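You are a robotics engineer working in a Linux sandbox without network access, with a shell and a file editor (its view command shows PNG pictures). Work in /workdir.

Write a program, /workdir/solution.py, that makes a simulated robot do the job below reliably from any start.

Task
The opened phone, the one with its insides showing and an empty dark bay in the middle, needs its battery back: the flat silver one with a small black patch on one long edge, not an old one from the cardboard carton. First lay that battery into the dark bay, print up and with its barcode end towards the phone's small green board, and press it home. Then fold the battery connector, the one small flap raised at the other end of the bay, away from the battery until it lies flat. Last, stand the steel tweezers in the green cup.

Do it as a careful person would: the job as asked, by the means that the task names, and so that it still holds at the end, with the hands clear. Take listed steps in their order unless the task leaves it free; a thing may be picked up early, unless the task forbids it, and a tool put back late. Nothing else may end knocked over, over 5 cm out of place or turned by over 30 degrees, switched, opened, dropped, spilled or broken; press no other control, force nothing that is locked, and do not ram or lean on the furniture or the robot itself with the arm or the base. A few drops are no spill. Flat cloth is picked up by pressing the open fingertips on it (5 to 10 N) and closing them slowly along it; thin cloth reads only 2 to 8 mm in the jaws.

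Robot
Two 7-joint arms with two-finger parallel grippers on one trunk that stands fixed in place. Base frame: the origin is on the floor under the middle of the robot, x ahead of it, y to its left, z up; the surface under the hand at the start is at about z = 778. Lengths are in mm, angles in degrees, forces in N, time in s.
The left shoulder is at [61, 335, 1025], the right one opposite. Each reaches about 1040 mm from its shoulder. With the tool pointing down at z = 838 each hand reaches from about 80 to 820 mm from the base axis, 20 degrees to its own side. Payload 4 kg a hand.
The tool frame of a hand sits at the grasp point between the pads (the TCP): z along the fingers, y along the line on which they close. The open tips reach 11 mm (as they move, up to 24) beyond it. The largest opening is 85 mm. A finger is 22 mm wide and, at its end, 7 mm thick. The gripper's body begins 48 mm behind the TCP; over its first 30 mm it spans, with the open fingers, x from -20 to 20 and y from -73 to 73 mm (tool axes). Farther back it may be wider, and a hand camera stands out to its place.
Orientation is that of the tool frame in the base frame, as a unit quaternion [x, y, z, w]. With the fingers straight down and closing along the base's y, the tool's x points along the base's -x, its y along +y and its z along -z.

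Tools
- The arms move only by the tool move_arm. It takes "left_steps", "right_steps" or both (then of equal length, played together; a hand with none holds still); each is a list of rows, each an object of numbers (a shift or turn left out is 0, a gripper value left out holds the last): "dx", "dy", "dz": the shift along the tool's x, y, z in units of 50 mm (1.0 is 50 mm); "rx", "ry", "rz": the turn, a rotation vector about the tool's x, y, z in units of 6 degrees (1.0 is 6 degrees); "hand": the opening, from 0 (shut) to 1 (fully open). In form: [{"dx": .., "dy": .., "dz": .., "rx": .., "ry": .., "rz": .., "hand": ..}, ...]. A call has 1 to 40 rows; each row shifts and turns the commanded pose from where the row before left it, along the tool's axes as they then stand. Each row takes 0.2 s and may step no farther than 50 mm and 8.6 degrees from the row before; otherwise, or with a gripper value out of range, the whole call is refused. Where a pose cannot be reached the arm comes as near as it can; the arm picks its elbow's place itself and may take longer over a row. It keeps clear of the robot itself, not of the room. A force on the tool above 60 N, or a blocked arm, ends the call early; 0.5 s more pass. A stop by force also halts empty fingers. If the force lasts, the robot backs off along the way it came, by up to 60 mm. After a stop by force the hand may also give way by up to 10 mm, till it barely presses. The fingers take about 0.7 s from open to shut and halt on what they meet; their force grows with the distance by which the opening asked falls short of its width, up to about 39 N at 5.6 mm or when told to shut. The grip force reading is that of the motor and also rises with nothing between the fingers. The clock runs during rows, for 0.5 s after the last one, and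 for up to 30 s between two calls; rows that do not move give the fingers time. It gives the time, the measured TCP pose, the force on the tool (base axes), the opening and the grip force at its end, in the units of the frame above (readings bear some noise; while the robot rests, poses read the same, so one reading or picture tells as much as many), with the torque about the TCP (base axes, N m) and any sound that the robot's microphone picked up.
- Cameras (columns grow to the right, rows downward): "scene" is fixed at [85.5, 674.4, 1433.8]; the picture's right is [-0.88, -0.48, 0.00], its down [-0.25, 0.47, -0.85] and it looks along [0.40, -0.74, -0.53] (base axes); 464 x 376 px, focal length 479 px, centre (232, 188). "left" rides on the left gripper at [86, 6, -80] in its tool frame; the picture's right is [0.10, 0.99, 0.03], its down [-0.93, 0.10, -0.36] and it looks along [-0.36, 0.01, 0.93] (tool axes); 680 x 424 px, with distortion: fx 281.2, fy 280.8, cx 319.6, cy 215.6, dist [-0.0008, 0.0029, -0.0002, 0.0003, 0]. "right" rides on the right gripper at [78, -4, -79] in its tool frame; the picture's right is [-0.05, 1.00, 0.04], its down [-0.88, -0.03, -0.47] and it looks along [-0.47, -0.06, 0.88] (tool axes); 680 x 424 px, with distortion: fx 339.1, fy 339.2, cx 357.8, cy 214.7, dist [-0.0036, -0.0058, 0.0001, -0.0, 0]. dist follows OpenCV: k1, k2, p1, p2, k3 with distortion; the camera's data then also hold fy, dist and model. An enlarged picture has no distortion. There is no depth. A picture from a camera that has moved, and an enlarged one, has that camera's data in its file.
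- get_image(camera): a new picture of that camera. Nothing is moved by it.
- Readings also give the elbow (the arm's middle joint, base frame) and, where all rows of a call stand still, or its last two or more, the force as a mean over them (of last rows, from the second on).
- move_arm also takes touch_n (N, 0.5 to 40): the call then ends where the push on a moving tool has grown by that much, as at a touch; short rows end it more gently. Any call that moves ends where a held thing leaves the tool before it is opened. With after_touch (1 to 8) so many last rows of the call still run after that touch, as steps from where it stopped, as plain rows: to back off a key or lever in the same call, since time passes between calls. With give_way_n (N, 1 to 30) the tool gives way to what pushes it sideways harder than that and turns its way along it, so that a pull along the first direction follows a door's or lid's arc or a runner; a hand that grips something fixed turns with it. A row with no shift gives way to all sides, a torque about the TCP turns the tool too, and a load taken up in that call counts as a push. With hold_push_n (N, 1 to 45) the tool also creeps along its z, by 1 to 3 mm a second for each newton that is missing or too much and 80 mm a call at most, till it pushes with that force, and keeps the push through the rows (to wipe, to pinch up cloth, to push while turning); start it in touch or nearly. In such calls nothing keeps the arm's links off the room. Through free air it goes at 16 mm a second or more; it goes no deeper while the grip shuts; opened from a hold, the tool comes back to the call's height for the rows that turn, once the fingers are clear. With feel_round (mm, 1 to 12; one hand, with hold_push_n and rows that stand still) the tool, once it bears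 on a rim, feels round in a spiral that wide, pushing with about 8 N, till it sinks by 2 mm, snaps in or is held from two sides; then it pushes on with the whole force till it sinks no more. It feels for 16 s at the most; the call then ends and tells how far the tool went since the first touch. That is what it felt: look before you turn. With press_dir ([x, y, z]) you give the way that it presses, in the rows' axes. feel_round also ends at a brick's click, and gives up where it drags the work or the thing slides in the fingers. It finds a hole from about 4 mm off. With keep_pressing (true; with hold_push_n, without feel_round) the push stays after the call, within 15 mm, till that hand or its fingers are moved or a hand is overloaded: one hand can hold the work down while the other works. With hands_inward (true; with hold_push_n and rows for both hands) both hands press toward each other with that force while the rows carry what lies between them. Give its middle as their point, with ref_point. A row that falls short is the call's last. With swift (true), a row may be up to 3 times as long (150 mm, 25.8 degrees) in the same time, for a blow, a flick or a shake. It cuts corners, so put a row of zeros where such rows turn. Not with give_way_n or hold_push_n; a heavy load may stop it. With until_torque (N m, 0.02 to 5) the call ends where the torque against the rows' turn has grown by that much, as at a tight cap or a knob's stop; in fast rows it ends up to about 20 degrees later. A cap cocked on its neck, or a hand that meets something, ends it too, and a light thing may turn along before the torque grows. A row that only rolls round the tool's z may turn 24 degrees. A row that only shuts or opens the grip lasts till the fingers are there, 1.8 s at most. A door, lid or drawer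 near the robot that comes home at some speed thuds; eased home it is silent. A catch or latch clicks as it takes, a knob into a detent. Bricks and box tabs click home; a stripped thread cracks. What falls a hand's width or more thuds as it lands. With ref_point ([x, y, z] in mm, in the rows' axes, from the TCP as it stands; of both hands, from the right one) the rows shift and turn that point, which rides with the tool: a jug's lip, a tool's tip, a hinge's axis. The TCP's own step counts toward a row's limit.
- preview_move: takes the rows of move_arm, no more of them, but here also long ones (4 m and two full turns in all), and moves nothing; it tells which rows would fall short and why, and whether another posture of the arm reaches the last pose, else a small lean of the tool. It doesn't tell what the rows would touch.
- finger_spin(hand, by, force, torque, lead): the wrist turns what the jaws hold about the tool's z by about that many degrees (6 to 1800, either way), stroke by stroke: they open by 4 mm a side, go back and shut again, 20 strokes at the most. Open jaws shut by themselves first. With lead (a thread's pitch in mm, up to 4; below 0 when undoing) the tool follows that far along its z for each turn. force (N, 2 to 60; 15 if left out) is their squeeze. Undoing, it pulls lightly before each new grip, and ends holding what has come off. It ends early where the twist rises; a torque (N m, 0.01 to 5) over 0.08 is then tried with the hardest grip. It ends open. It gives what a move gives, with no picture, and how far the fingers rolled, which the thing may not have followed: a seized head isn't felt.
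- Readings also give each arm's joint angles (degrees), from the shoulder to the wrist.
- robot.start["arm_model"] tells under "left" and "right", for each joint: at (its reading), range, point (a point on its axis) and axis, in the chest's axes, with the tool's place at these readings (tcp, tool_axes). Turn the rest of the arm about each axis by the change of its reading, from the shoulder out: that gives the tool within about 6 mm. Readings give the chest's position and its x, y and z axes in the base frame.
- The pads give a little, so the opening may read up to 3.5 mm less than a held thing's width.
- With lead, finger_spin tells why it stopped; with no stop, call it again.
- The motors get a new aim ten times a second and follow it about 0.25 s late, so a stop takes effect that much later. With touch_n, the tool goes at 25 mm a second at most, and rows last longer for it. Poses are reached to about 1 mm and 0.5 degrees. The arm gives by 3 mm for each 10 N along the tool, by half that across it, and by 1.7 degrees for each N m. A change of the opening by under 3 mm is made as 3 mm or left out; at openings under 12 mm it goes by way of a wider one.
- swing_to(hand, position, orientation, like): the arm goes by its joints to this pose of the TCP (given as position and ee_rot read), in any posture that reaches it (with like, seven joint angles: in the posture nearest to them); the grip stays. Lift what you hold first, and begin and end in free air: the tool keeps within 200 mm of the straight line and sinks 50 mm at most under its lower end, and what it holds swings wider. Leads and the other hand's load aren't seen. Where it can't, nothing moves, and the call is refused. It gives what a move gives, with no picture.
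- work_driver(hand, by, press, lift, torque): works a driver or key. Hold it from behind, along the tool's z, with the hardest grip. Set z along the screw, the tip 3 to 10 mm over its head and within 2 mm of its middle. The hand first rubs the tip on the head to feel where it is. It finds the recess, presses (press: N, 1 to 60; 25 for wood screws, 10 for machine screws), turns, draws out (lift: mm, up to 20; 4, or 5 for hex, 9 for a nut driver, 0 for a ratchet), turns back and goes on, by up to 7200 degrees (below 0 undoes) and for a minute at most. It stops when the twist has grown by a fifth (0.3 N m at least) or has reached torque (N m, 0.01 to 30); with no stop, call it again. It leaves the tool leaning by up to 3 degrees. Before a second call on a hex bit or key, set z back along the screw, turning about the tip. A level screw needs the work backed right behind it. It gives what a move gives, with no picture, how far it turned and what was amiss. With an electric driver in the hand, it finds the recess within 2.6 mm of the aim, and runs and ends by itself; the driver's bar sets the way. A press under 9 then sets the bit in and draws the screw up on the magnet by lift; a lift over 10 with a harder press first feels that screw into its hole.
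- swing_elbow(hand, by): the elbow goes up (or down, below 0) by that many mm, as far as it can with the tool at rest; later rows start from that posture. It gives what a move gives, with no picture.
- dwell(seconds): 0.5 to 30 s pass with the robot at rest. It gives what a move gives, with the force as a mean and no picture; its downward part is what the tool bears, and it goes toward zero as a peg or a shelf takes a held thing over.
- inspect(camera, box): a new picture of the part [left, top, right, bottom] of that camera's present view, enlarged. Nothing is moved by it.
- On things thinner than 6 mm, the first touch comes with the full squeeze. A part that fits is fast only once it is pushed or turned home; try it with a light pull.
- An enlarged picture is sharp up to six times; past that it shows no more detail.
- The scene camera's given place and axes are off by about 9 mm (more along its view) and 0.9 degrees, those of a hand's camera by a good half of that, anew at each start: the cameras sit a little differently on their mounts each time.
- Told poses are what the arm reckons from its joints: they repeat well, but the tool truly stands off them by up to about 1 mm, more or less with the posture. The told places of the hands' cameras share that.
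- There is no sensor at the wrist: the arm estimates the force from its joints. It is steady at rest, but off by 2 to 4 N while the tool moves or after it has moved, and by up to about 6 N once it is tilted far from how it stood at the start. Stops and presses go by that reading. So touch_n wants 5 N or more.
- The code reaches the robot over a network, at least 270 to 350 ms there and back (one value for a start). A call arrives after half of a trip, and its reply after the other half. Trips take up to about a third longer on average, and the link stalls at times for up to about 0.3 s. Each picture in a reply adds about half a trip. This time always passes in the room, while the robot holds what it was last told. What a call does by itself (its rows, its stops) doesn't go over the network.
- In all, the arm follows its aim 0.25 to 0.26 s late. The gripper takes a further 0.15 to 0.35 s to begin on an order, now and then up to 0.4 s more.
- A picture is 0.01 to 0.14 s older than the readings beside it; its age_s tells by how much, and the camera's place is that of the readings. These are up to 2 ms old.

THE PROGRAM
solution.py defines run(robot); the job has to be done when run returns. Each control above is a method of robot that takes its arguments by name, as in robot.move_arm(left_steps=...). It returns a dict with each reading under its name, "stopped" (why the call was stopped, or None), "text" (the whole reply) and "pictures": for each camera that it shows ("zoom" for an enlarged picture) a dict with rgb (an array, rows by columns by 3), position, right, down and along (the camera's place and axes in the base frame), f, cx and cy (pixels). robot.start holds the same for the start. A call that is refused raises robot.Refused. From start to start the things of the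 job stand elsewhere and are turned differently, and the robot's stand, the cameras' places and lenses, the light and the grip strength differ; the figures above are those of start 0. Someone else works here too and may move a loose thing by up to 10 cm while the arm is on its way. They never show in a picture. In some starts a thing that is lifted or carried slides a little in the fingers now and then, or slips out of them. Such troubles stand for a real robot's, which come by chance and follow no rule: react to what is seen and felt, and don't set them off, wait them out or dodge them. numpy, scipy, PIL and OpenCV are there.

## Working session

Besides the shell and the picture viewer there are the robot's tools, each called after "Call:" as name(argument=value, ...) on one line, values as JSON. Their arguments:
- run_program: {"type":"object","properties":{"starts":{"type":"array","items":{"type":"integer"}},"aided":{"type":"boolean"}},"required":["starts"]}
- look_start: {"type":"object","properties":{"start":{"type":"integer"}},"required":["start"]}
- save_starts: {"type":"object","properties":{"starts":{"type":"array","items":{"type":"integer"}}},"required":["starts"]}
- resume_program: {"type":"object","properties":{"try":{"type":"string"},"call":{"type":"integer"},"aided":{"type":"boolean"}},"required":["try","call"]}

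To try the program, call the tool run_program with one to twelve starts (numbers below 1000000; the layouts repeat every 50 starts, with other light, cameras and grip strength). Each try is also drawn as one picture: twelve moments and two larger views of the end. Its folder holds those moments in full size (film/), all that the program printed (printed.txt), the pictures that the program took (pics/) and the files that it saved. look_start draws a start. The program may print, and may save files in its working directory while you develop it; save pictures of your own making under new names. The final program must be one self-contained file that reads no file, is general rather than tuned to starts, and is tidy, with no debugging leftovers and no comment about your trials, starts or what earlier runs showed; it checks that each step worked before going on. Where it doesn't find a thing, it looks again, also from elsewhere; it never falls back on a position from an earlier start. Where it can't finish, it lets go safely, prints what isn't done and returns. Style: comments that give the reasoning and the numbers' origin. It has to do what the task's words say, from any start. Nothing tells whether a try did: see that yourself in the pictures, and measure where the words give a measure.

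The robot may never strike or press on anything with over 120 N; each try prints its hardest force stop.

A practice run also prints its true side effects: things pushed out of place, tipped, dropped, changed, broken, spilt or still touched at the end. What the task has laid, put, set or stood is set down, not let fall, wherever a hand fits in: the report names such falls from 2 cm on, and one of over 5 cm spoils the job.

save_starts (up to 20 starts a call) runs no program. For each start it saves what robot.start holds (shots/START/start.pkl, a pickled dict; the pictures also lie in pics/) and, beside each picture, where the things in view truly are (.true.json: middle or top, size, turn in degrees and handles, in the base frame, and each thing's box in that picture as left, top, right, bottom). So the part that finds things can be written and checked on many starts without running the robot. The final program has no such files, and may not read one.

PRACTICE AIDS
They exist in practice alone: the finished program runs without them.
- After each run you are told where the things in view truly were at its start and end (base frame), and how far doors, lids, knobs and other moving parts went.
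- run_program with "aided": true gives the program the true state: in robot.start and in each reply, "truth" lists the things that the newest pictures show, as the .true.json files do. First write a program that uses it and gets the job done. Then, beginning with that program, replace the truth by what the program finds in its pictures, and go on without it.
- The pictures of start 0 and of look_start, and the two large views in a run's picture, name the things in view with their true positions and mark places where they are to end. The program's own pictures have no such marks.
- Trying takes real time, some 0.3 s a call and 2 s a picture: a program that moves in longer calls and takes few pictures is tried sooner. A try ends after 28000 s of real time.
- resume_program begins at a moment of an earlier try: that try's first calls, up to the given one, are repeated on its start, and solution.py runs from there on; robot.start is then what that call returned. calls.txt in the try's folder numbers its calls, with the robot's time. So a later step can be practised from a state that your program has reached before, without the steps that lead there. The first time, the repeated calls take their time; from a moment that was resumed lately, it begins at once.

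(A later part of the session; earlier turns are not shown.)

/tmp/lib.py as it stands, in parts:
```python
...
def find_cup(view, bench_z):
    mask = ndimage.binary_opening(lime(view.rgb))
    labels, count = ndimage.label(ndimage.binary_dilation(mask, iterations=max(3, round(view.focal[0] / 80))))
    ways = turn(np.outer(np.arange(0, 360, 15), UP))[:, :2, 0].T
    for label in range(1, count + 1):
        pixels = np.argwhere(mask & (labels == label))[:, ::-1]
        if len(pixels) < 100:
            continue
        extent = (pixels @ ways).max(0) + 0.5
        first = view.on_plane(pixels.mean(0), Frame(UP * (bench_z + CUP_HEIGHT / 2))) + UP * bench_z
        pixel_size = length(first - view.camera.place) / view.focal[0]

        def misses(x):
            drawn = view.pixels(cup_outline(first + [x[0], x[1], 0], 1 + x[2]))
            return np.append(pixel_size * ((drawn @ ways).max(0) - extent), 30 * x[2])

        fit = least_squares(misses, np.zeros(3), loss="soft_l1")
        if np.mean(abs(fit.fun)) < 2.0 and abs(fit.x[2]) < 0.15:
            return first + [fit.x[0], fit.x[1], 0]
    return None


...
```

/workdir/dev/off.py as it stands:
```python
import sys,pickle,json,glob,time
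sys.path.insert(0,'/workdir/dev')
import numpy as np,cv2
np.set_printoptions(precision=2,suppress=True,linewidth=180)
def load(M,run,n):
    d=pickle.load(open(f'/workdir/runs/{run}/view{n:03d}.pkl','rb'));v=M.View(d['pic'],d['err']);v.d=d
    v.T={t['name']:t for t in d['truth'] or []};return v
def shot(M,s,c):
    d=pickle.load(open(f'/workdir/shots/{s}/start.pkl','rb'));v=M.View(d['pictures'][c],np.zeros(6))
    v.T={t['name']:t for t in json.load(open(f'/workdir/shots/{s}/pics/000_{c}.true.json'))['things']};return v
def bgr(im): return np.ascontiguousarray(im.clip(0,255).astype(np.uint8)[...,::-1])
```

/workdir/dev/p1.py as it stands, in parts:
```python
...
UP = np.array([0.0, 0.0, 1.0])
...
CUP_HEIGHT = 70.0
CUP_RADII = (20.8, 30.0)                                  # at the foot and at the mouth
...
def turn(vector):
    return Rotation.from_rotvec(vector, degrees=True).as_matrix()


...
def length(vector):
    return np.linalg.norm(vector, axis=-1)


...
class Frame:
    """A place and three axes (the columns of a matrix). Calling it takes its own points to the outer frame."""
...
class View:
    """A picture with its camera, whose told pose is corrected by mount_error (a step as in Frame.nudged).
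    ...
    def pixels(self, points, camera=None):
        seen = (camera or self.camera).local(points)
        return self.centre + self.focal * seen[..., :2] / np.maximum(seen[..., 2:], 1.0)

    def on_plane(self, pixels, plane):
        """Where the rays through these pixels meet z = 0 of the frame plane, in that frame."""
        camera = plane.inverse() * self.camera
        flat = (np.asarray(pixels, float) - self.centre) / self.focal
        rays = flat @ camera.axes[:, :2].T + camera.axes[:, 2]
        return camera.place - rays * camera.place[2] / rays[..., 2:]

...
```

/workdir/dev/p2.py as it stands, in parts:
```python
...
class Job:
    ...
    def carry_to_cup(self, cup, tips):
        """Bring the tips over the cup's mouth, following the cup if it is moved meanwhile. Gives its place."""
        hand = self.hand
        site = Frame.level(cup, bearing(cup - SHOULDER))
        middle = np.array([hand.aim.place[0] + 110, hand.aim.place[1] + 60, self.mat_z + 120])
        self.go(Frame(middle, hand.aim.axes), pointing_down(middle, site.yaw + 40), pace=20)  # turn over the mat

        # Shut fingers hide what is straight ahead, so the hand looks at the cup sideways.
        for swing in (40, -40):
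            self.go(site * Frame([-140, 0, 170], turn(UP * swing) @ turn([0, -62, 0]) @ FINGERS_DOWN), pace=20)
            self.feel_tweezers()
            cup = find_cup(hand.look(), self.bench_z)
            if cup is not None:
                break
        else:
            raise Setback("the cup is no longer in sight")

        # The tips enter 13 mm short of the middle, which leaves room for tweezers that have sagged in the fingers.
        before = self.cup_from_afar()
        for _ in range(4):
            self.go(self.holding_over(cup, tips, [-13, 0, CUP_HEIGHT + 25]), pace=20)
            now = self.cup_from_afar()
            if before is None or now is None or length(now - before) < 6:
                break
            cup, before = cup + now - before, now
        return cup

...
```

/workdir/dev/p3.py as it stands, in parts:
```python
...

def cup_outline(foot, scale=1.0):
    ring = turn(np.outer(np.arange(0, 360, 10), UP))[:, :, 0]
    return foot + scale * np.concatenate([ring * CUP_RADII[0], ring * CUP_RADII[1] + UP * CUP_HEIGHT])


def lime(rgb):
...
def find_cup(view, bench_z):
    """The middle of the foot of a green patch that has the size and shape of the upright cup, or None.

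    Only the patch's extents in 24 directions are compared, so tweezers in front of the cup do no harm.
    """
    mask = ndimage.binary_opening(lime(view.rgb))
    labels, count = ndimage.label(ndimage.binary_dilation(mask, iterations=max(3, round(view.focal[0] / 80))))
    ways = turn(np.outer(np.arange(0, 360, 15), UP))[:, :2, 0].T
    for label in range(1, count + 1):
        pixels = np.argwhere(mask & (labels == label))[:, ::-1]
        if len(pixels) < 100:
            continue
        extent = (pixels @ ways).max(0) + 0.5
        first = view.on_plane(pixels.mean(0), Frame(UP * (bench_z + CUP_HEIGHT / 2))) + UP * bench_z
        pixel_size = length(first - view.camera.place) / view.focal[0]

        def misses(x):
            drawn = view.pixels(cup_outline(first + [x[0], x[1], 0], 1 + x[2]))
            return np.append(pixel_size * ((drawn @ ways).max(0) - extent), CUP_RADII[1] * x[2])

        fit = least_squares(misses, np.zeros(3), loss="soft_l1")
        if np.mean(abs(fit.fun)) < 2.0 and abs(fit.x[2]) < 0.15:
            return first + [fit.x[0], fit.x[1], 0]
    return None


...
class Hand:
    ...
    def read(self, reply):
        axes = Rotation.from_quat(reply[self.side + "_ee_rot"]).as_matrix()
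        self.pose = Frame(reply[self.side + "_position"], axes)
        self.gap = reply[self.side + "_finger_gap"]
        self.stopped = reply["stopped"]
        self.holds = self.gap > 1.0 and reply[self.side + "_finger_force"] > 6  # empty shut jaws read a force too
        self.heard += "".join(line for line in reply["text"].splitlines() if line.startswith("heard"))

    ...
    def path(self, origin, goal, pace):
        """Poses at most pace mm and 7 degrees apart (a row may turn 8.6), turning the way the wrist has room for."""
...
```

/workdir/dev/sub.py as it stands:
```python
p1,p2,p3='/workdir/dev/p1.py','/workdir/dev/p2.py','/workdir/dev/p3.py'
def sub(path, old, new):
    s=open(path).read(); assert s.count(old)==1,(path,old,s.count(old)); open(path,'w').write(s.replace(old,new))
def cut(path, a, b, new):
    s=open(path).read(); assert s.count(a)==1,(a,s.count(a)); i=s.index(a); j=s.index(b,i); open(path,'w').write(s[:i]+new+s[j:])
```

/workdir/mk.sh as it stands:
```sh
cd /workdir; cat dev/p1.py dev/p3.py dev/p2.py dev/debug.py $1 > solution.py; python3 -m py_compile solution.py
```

Call:
save_starts(starts=[20,21,22,23,24,25,26,27,28,29,72,122])

```text
shots/20: start.pkl, pics/000_scene.true.json, pics/000_right.true.json, pics/000_left.true.json
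shots/21: start.pkl, pics/000_scene.true.json, pics/000_right.true.json, pics/000_left.true.json
shots/22: start.pkl, pics/000_scene.true.json, pics/000_right.true.json, pics/000_left.true.json
shots/23: start.pkl, pics/000_scene.true.json, pics/000_right.true.json, pics/000_left.true.json
shots/24: start.pkl, pics/000_scene.true.json, pics/000_right.true.json, pics/000_left.true.json
shots/25: start.pkl, pics/000_scene.true.json, pics/000_right.true.json, pics/000_left.true.json
shots/26: start.pkl, pics/000_scene.true.json, pics/000_right.true.json, pics/000_left.true.json
shots/27: start.pkl, pics/000_scene.true.json, pics/000_right.true.json, pics/000_left.true.json
shots/28: start.pkl, pics/000_scene.true.json, pics/000_right.true.json, pics/000_left.true.json
shots/29: start.pkl, pics/000_scene.true.json, pics/000_right.true.json, pics/000_left.true.json
shots/72: start.pkl, pics/000_scene.true.json, pics/000_right.true.json, pics/000_left.true.json
shots/122: start.pkl, pics/000_scene.true.json, pics/000_right.true.json, pics/000_left.true.json
```

```bash
cd /workdir; python3 - <<'E'
import json,glob,os
import numpy as np,cv2
A={}
for s in sorted(map(int,os.listdir('shots'))):
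    T={}
    for c in ('scene','left','right'):
        for t in json.load(open(f'shots/{s}/pics/000_{c}.true.json'))['things']: T[t['name']]=t
    for n,t in T.items(): A.setdefault(n,set()).add(s%50)
    if 20<=s%50<30:
        print(s,T.get('green cup',{}).get('centre'),{k:v for k,v in T.get('white cable box',{}).items() if k!='box'})
print({n:len(v) for n,v in A.items()})
ims=[cv2.resize(cv2.imread(f'shots/{s}/pics/000_scene.png'),(340,275)) for s in list(range(0,30))]
for i,m in enumerate(ims): cv2.putText(m,str(i),(5,20),0,0.7,(0,255,255),2)
cv2.imwrite('v/a.png',np.vstack([np.hstack(ims[i:i+6]) for i in range(0,30,6)]))
E
```

```text
20 [938.0, 26.0, 810.0] {}
21 [921.0, -312.0, 812.0] {}
22 [828.0, -256.0, 812.0] {}
23 [853.0, -220.0, 805.0] {}
24 [901.0, -233.0, 814.0] {}
25 [909.0, -33.0, 822.0] {}
26 [888.0, 115.0, 806.0] {}
27 [872.0, -57.0, 808.0] {}
28 [924.0, -141.0, 809.0] {}
29 [825.0, -114.0, 817.0] {}
72 [828.0, -256.0, 812.0] {}
122 [828.0, -256.0, 812.0] {}
{'opened phone': 30, 'battery connector': 27, 'steel tweezers': 30, 'green cup': 30, 'soldering iron': 30, 'taped camera module': 29, 'cleaning toothbrush': 22, 'flat black brush': 23, 'grey precision screwdriver': 24, 'pink precision screwdriver': 20, 'grey screwdriver swivel cap': 15, 'scrap circuit board': 11, 'blue sticker': 29, 'pink screwdriver swivel cap': 7, 'old battery': 9, 'metal spudger': 3, 'lens sticker strip': 29, 'soldering iron stand': 13, 'charging port board': 3, 'steel tweezers leg': 7, 'carded battery': 28, 'green display box': 28, 'screen protector pack': 12, 'wooden-handled pry stick': 4, 'flux pen': 2, 'pry card': 18, 'main board': 15, 'phone volume key': 15, 'display connector': 14, 'phone power key': 6, 'protector sleeve': 1, 'padded display pack': 1, 'display box': 1, 'glue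 tube': 4, 'shield cover': 3, 'rubber band': 1, 'phone battery': 1}
```

View /workdir/v/a.png

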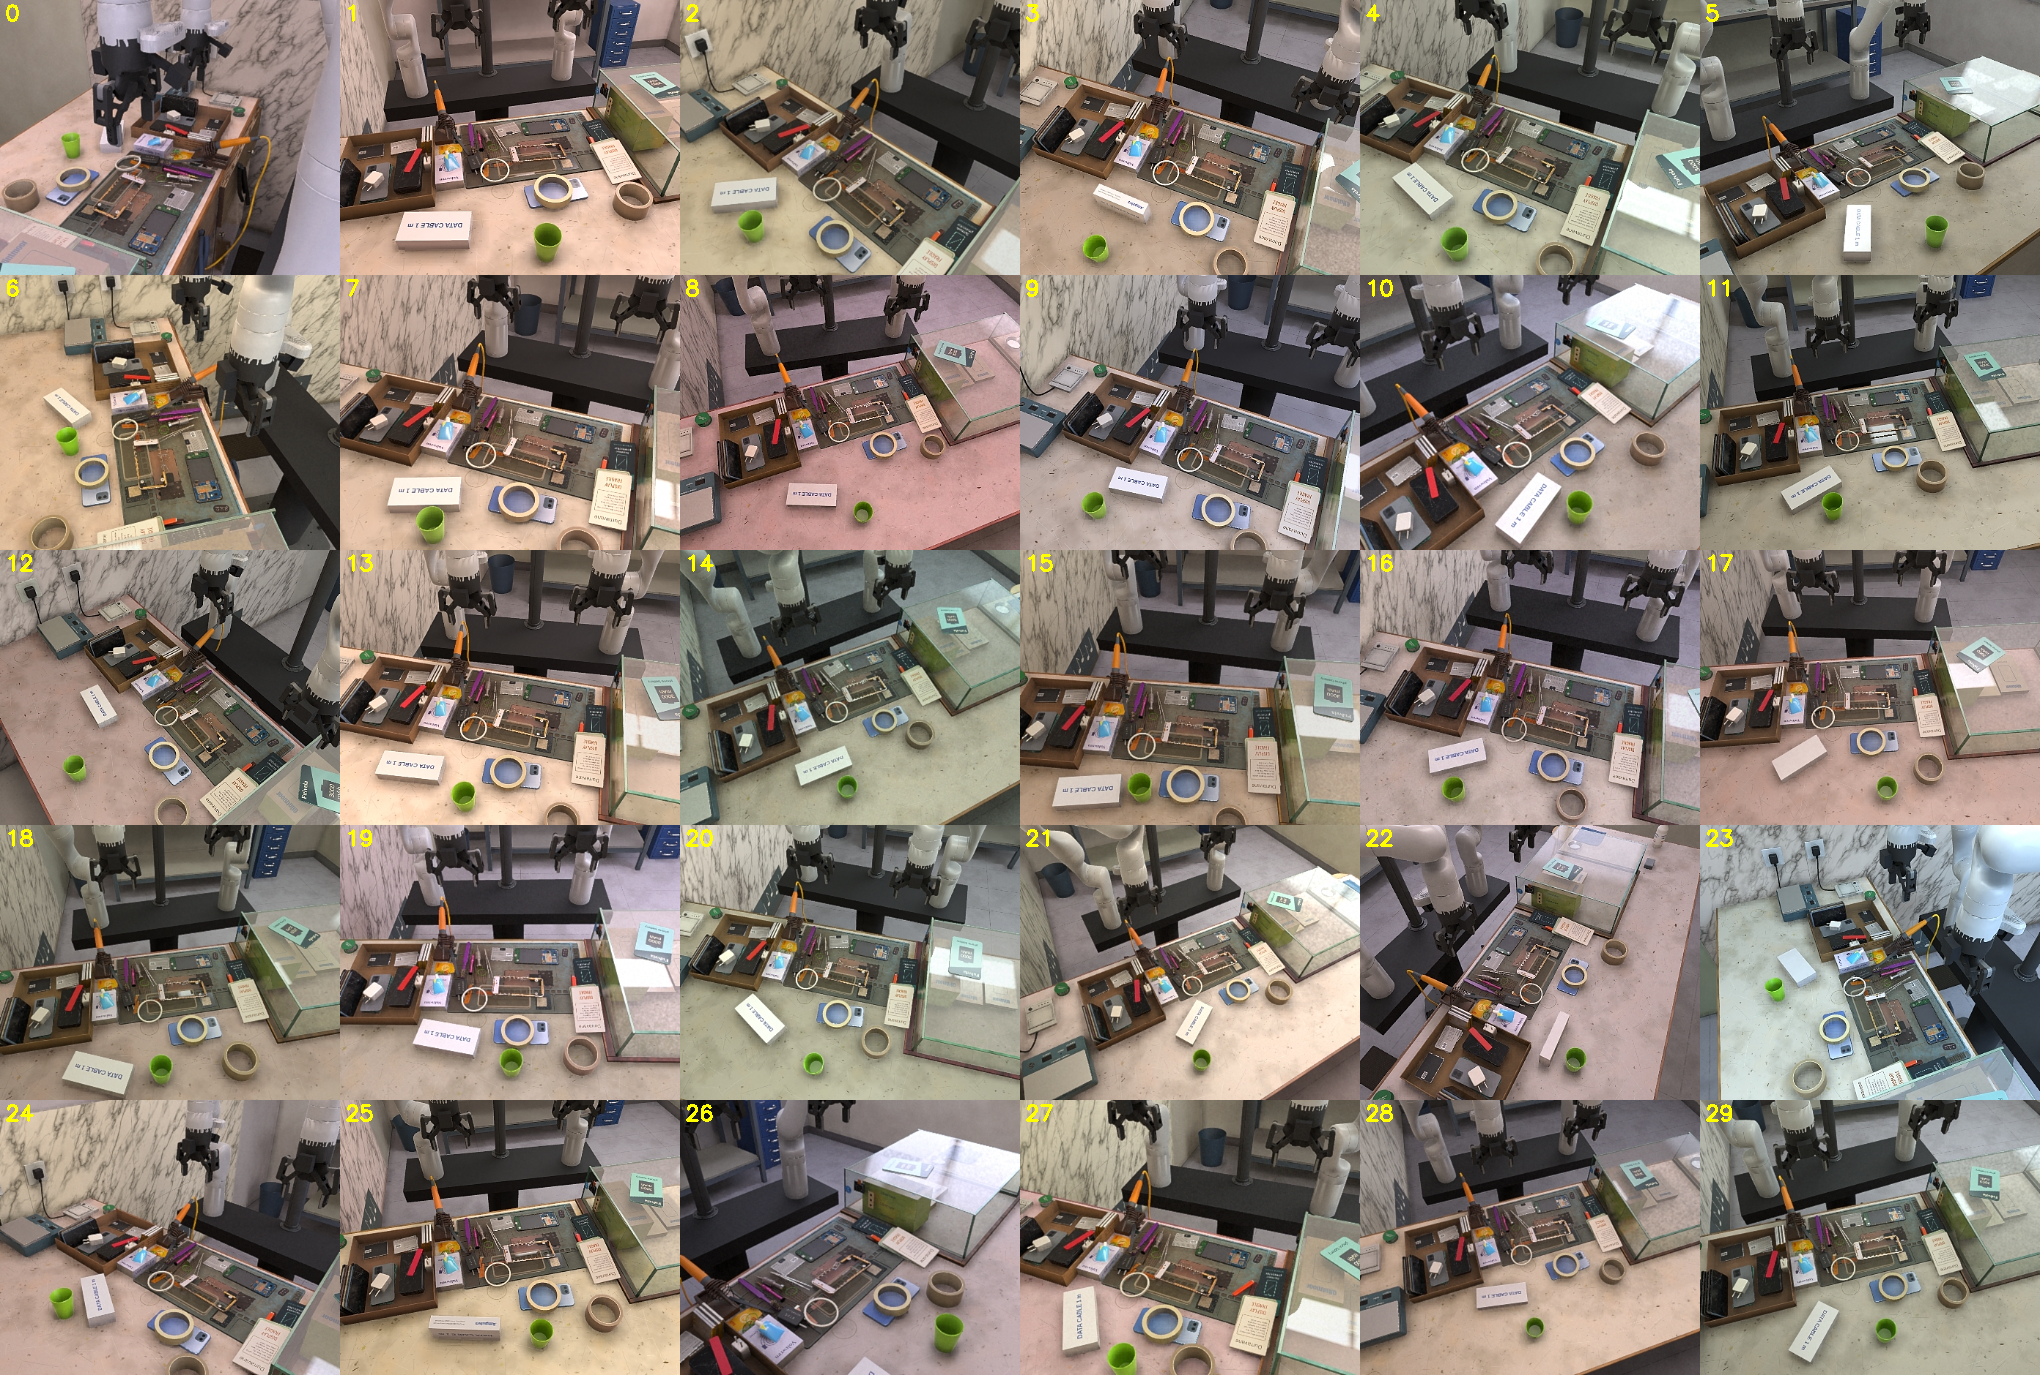

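```bash
cd /workdir; cat dev/p1.py dev/p3.py > /tmp/old.py; cd dev; cp p3.py /tmp/p3_old.py; PYTHONPATH=. python3 - <<'E'
from sub import *
p3='/workdir/dev/p3.py'
sub(p3,'''def cup_outline(foot, scale=1.0):
    ring = turn(np.outer(np.arange(0, 360, 10), UP))[:, :, 0]
    return foot + scale * np.concatenate([ring * CUP_RADII[0], ring * CUP_RADII[1] + UP * CUP_HEIGHT])
''','''def cup_outline(foot, scale=1.0):
    """36 points round the cup's foot, then 36 round its mouth."""
    ring = turn(np.outer(np.arange(0, 360, 10), UP))[:, :, 0]
    return foot + scale * np.concatenate([ring * CUP_RADII[0], ring * CUP_RADII[1] + UP * CUP_HEIGHT])
''')
sub(p3,'''    Only the patch's extents in 24 directions are compared, so tweezers in front of the cup do no harm.
''','''    Only the patch's extents in 24 directions are compared, so tweezers in front of the cup do no harm. Things on
    the bench may hide its foot, so any extent between that of the mouth and that of the whole cup will do.
''')
sub(p3,'''            drawn = view.pixels(cup_outline(first + [x[0], x[1], 0], 1 + x[2]))
            return np.append(pixel_size * ((drawn @ ways).max(0) - extent), CUP_RADII[1] * x[2])
''','''            drawn = view.pixels(cup_outline(first + [x[0], x[1], 0], 1 + x[2])) @ ways
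            nearest = extent.clip(drawn[36:].max(0), drawn.max(0))
            return np.append(pixel_size * (nearest - extent), CUP_RADII[1] * x[2])
''')
E
cd ..; cat dev/p1.py dev/p3.py > /tmp/lib.py; cat > dev/cupeval.py <<'E'
import sys,glob,re,json,os,pickle
sys.path[:0]=['/tmp','/workdir/dev']
import numpy as np,cv2,old,lib
from off import load,shot
truth={}
for s in map(int,os.listdir('/workdir/shots')):
    for t in json.load(open(f'/workdir/shots/{s}/pics/000_scene.true.json'))['things']:
        if t['name']=='green cup': truth[s%50]=np.array(t['centre'][:2]+[t['foot_top_z'][0]])
E={}
for r in sorted(glob.glob('/workdir/runs/02[0-3]_*')):
    if not os.path.exists(r+'/log.txt'): continue
    s=int(r.split('start')[1]);T=truth[s%50]
    for k,m in enumerate(re.finditer(r'find_cup view(\d+) -> (.*) \(',open(r+'/log.txt').read())):
        n=int(m[1]);res=[]
        for M in (old,lib):
            v=load(M,os.path.basename(r),n)
            c=M.find_cup(v,T[2]);res.append(np.nan if c is None else np.linalg.norm((c-T)[:2]))
        kind='zoom' if v.focal[0]>420 else 'near' if v.d['gap']<20 else 'far'
        E.setdefault(kind,[]).append(res)
        if not (np.array(res)<5).all(): print(os.path.basename(r),n,kind,np.round(res,1))
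for s in map(int,os.listdir('/workdir/shots')):
    T=truth[s%50];res=[]
    for M in (old,lib):
        c=M.find_cup(shot(M,s,'scene'),T[2]);res.append(np.nan if c is None else np.linalg.norm((c-T)[:2]))
    E.setdefault('scene',[]).append(res)
    if not (np.array(res)<40).all(): print(s,'scene',res)
for k,e in E.items():
    e=np.array(e);print(k,len(e),np.isnan(e).sum(0),np.nanmean(e,0),np.nanmax(e,0))
for f in sorted(glob.glob('/workdir/runs/025_start22/pics/*_right.json'))[2:8]:
    p=json.load(open(f));p['rgb']=cv2.imread(f[:-4]+'png')[...,::-1]
    print(f[-14:],lib.find_cup(lib.View(p,np.zeros(6)),truth[22][2]),truth[22])
E
python3 dev/cupeval.py
```

```text
020_start13 85 near [  1.  617.9]
020_start14 152 far [2.4 5.1]
020_start17 118 far [4.1 5.6]
020_start17 119 zoom [4.4 5.1]
022_start51 97 zoom [5.  4.8]
023_start70017 96 far [nan nan]
023_start70017 99 far [nan nan]
023_start70017 129 far [nan nan]
023_start70017 132 far [nan nan]
1012 scene [np.float64(41.35448612301381), np.float64(42.02475358413021)]
far 61 [4 4] [1.62 1.94] [4.22 5.57]
near 29 [0 0] [ 1.1  22.35] [  2.27 617.85]
zoom 29 [0 0] [1.96 2.08] [5.   5.08]
scene 52 [0 0] [15.01 15.  ] [41.35 42.02]
084_right.json [ 837.64 -252.69  777.  ] [ 828. -256.  777.]
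088_right.json [ 834.27 -252.02  777.  ] [ 828. -256.  777.]
091_right.json [ 841.03 -255.39  777.  ] [ 828. -256.  777.]
095_right.json [ 836.19 -252.99  777.  ] [ 828. -256.  777.]
098_right.json [ 838.71 -252.1   777.  ] [ 828. -256.  777.]
103_right.json [ 836.83 -252.16  777.  ] [ 828. -256.  777.]
```

```bash
cd /workdir; sed 's/        if np.mean(abs(fit.fun)) < 2.0 and abs(fit.x\[2\]) < 0.15:/        FITS.append((np.mean(abs(fit.fun)), abs(fit.fun).max(), fit.x[2], first + [fit.x[0], fit.x[1], 0], len(pixels), len(pixels)\/cv2.contourArea(cv2.convexHull(np.float32(view.pixels(cup_outline(first + [fit.x[0], fit.x[1], 0], 1 + fit.x[2])))))))\n        if False:/' /tmp/lib.py > /tmp/lib2.py; echo 'FITS=[]' >> /tmp/lib2.py; cat > dev/cupeval2.py <<'E'
import sys,glob,re,json,os,pickle
sys.path[:0]=['/tmp','/workdir/dev']
import numpy as np,cv2,lib2 as M
from off import load,shot
truth={}
for s in map(int,os.listdir('/workdir/shots')):
    for t in json.load(open(f'/workdir/shots/{s}/pics/000_scene.true.json'))['things']:
        if t['name']=='green cup': truth[s%50]=np.array(t['centre'][:2]+[t['foot_top_z'][0]])
good=[];bad=[]
def go(v,T,name):
    M.FITS.clear();M.find_cup(v,T[2])
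    for m,mx,sc,p,n,fill in M.FITS:
        (good if np.linalg.norm((p-T)[:2])<50 else bad).append((round(m,2),round(mx,1),round(sc,2),n,round(fill,2),name,p.round()))
for r in sorted(glob.glob('/workdir/runs/02[0-3]_*')):
    if not os.path.exists(r+'/log.txt'): continue
    s=int(r.split('start')[1]);T=truth[s%50]
    for k,m in enumerate(re.finditer(r'find_cup view(\d+) -> (.*) \(',open(r+'/log.txt').read())):
        go(load(M,os.path.basename(r),int(m[1])),T,os.path.basename(r)+':'+m[1])
    for f in glob.glob(r+'/pics/*_scene.json'):
        p=json.load(open(f));p['rgb']=cv2.imread(f[:-4]+'png')[...,::-1];go(M.View(p,np.zeros(6)),T,f[14:])
for s in map(int,os.listdir('/workdir/shots')): go(shot(M,s,'scene'),truth[s%50],f'shot{s}')
for f in sorted(glob.glob('/workdir/runs/025_start22/pics/*_right.json'))[2:8]:
    p=json.load(open(f));p['rgb']=cv2.imread(f[:-4]+'png')[...,::-1];go(M.View(p,np.zeros(6)),truth[22],f[14:])
print(len(good),len(bad))
for g in sorted(good,key=lambda g:-g[0])[:8]: print('G',*g)
for g in sorted(good,key=lambda g:g[4])[:8]: print('Gf',*g)
print('scale',min(g[2] for g in good),max(g[2] for g in good))
for g in sorted(bad,key=lambda g:g[0])[:14]: print('B',*g)
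E
python3 dev/cupeval2.py
```

```text
263 109
G 9.09 35.2 -0.15 2067 0.79 023_start70017:132 [915. 121. 777.]
G 8.9 33.4 -0.15 2130 0.8 023_start70017:99 [915. 121. 777.]
G 2.86 12.8 -0.04 1277 0.64 023_start70017:96 [910. 137. 777.]
G 2.7 11.4 -0.04 1344 0.69 023_start70017:129 [913. 137. 777.]
G 1.57 9.7 -0.01 296 0.53 020_start8/pics/126_scene.json [965. -70. 785.]
G 1.29 6.4 -0.02 1643 0.89 022_start59:96 [ 901. -318.  774.]
G 1.27 6.6 0.0 412 0.64 020_start14/pics/177_scene.json [ 841. -242.  786.]
G 1.18 5.9 0.0 413 0.64 020_start14/pics/140_scene.json [ 841. -242.  786.]
Gf 1.57 9.7 -0.01 296 0.53 020_start8/pics/126_scene.json [965. -70. 785.]
Gf 0.32 1.2 -0.0 339 0.63 shot28 [ 920. -115.  774.]
Gf 1.27 6.6 0.0 412 0.64 020_start14/pics/177_scene.json [ 841. -242.  786.]
Gf 1.18 5.9 0.0 413 0.64 020_start14/pics/140_scene.json [ 841. -242.  786.]
Gf 0.42 1.0 0.01 374 0.64 020_start8/pics/124_scene.json [964. -69. 785.]
Gf 1.05 6.2 0.01 365 0.64 022_start55/pics/146_scene.json [988. -25. 771.]
Gf 2.86 12.8 -0.04 1277 0.64 023_start70017:96 [910. 137. 777.]
Gf 0.76 4.5 -0.02 442 0.65 020_start17/pics/137_scene.json [932. 128. 777.]
scale -0.15 0.04
B 1.03 14.0 -0.47 478 0.72 023_start70015:98 [602. 356. 782.]
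B 1.04 18.8 -0.63 103 0.21 020_start15:99 [516. 427. 782.]
B 1.07 17.3 -0.58 280 0.59 022_start50:125 [470. 495. 778.]
B 1.13 17.5 -0.58 576 0.44 023_start57:71 [ 560. -259.  789.]
B 1.16 18.6 -0.62 331 0.45 023_start70017:129 [ 574. -205.  777.]
B 1.17 17.3 -0.58 465 0.37 023_start70015:107 [ 563. -236.  782.]
B 1.18 17.3 -0.58 501 0.41 023_start70015:79 [ 563. -237.  782.]
B 1.23 17.8 -0.59 268 0.31 023_start58:95 [ 549. -220.  785.]
B 1.3 15.3 -0.51 133 0.23 020_start13:85 [496. 391. 782.]
B 1.34 19.8 -0.66 288 0.34 022_start18:119 [ 542. -305.  788.]
B 1.34 19.7 -0.66 290 0.33 022_start18:146 [ 541. -305.  788.]
B 1.43 9.8 -0.05 325 0.14 020_start13:85 [471. 426. 782.]
B 1.51 17.7 -0.59 301 0.35 020_start17:91 [ 571. -203.  777.]
B 1.55 16.1 -0.54 292 0.21 022_start18:119 [ 531. -164.  788.]
```

```bash
cd /workdir/dev; PYTHONPATH=. python3 - <<'E'
from sub import *
p3='/workdir/dev/p3.py'
sub(p3,'''        if len(pixels) < 100:
            continue
        extent = (pixels @ ways).max(0) + 0.5
        first = view.on_plane(pixels.mean(0), Frame(UP * (bench_z + CUP_HEIGHT / 2))) + UP * bench_z
        pixel_size = length(first - view.camera.place) / view.focal[0]
''','''        extent = (pixels @ ways).max(0) + 0.5
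        first = view.on_plane(pixels.mean(0), Frame(UP * (bench_z + CUP_HEIGHT / 2))) + UP * bench_z
        pixel_size = length(first - view.camera.place) / view.focal[0]
        if len(pixels) < max(100, 1400 / pixel_size ** 2):  # a third of the cup's 4200 square mm
            continue
''')
sub(p3,"np.mean(abs(fit.fun)) < 2.0 and","np.mean(abs(fit.fun)) < 1.7 and")
p2='/workdir/dev/p2.py'
sub(p2,'''        # Shut fingers hide what is straight ahead, so the hand looks at the cup sideways.
        for swing in (40, -40):
            self.go(site * Frame([-140, 0, 170],''','''        # Shut fingers hide what is straight ahead, so the hand looks at the cup sideways. The tips hang 95 mm
        # below it, and so stay 30 mm over anything as tall as the cup.
        for swing in (40, -40):
            self.go(site * Frame([-150, 0, 200],''')
E
cd ..; cat dev/p1.py dev/p3.py > /tmp/lib.py; python3 dev/cupeval.py | head -14; bash mk.sh
```

```text
020_start13 85 near [  1.  617.9]
020_start14 152 far [2.4 5.1]
020_start17 118 far [4.1 5.6]
020_start17 119 zoom [4.4 5.1]
022_start51 97 zoom [5.  4.8]
023_start70017 96 far [nan nan]
023_start70017 99 far [nan nan]
023_start70017 129 far [nan nan]
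023_start70017 132 far [nan nan]
1012 scene [np.float64(41.35448612301381), np.float64(42.02475358413021)]
far 61 [4 4] [1.62 1.94] [4.22 5.57]
near 29 [0 0] [ 1.1  22.35] [  2.27 617.85]
zoom 29 [0 0] [1.96 2.08] [5.   5.08]
scene 52 [0 0] [15.01 15.  ] [41.35 42.02]
```

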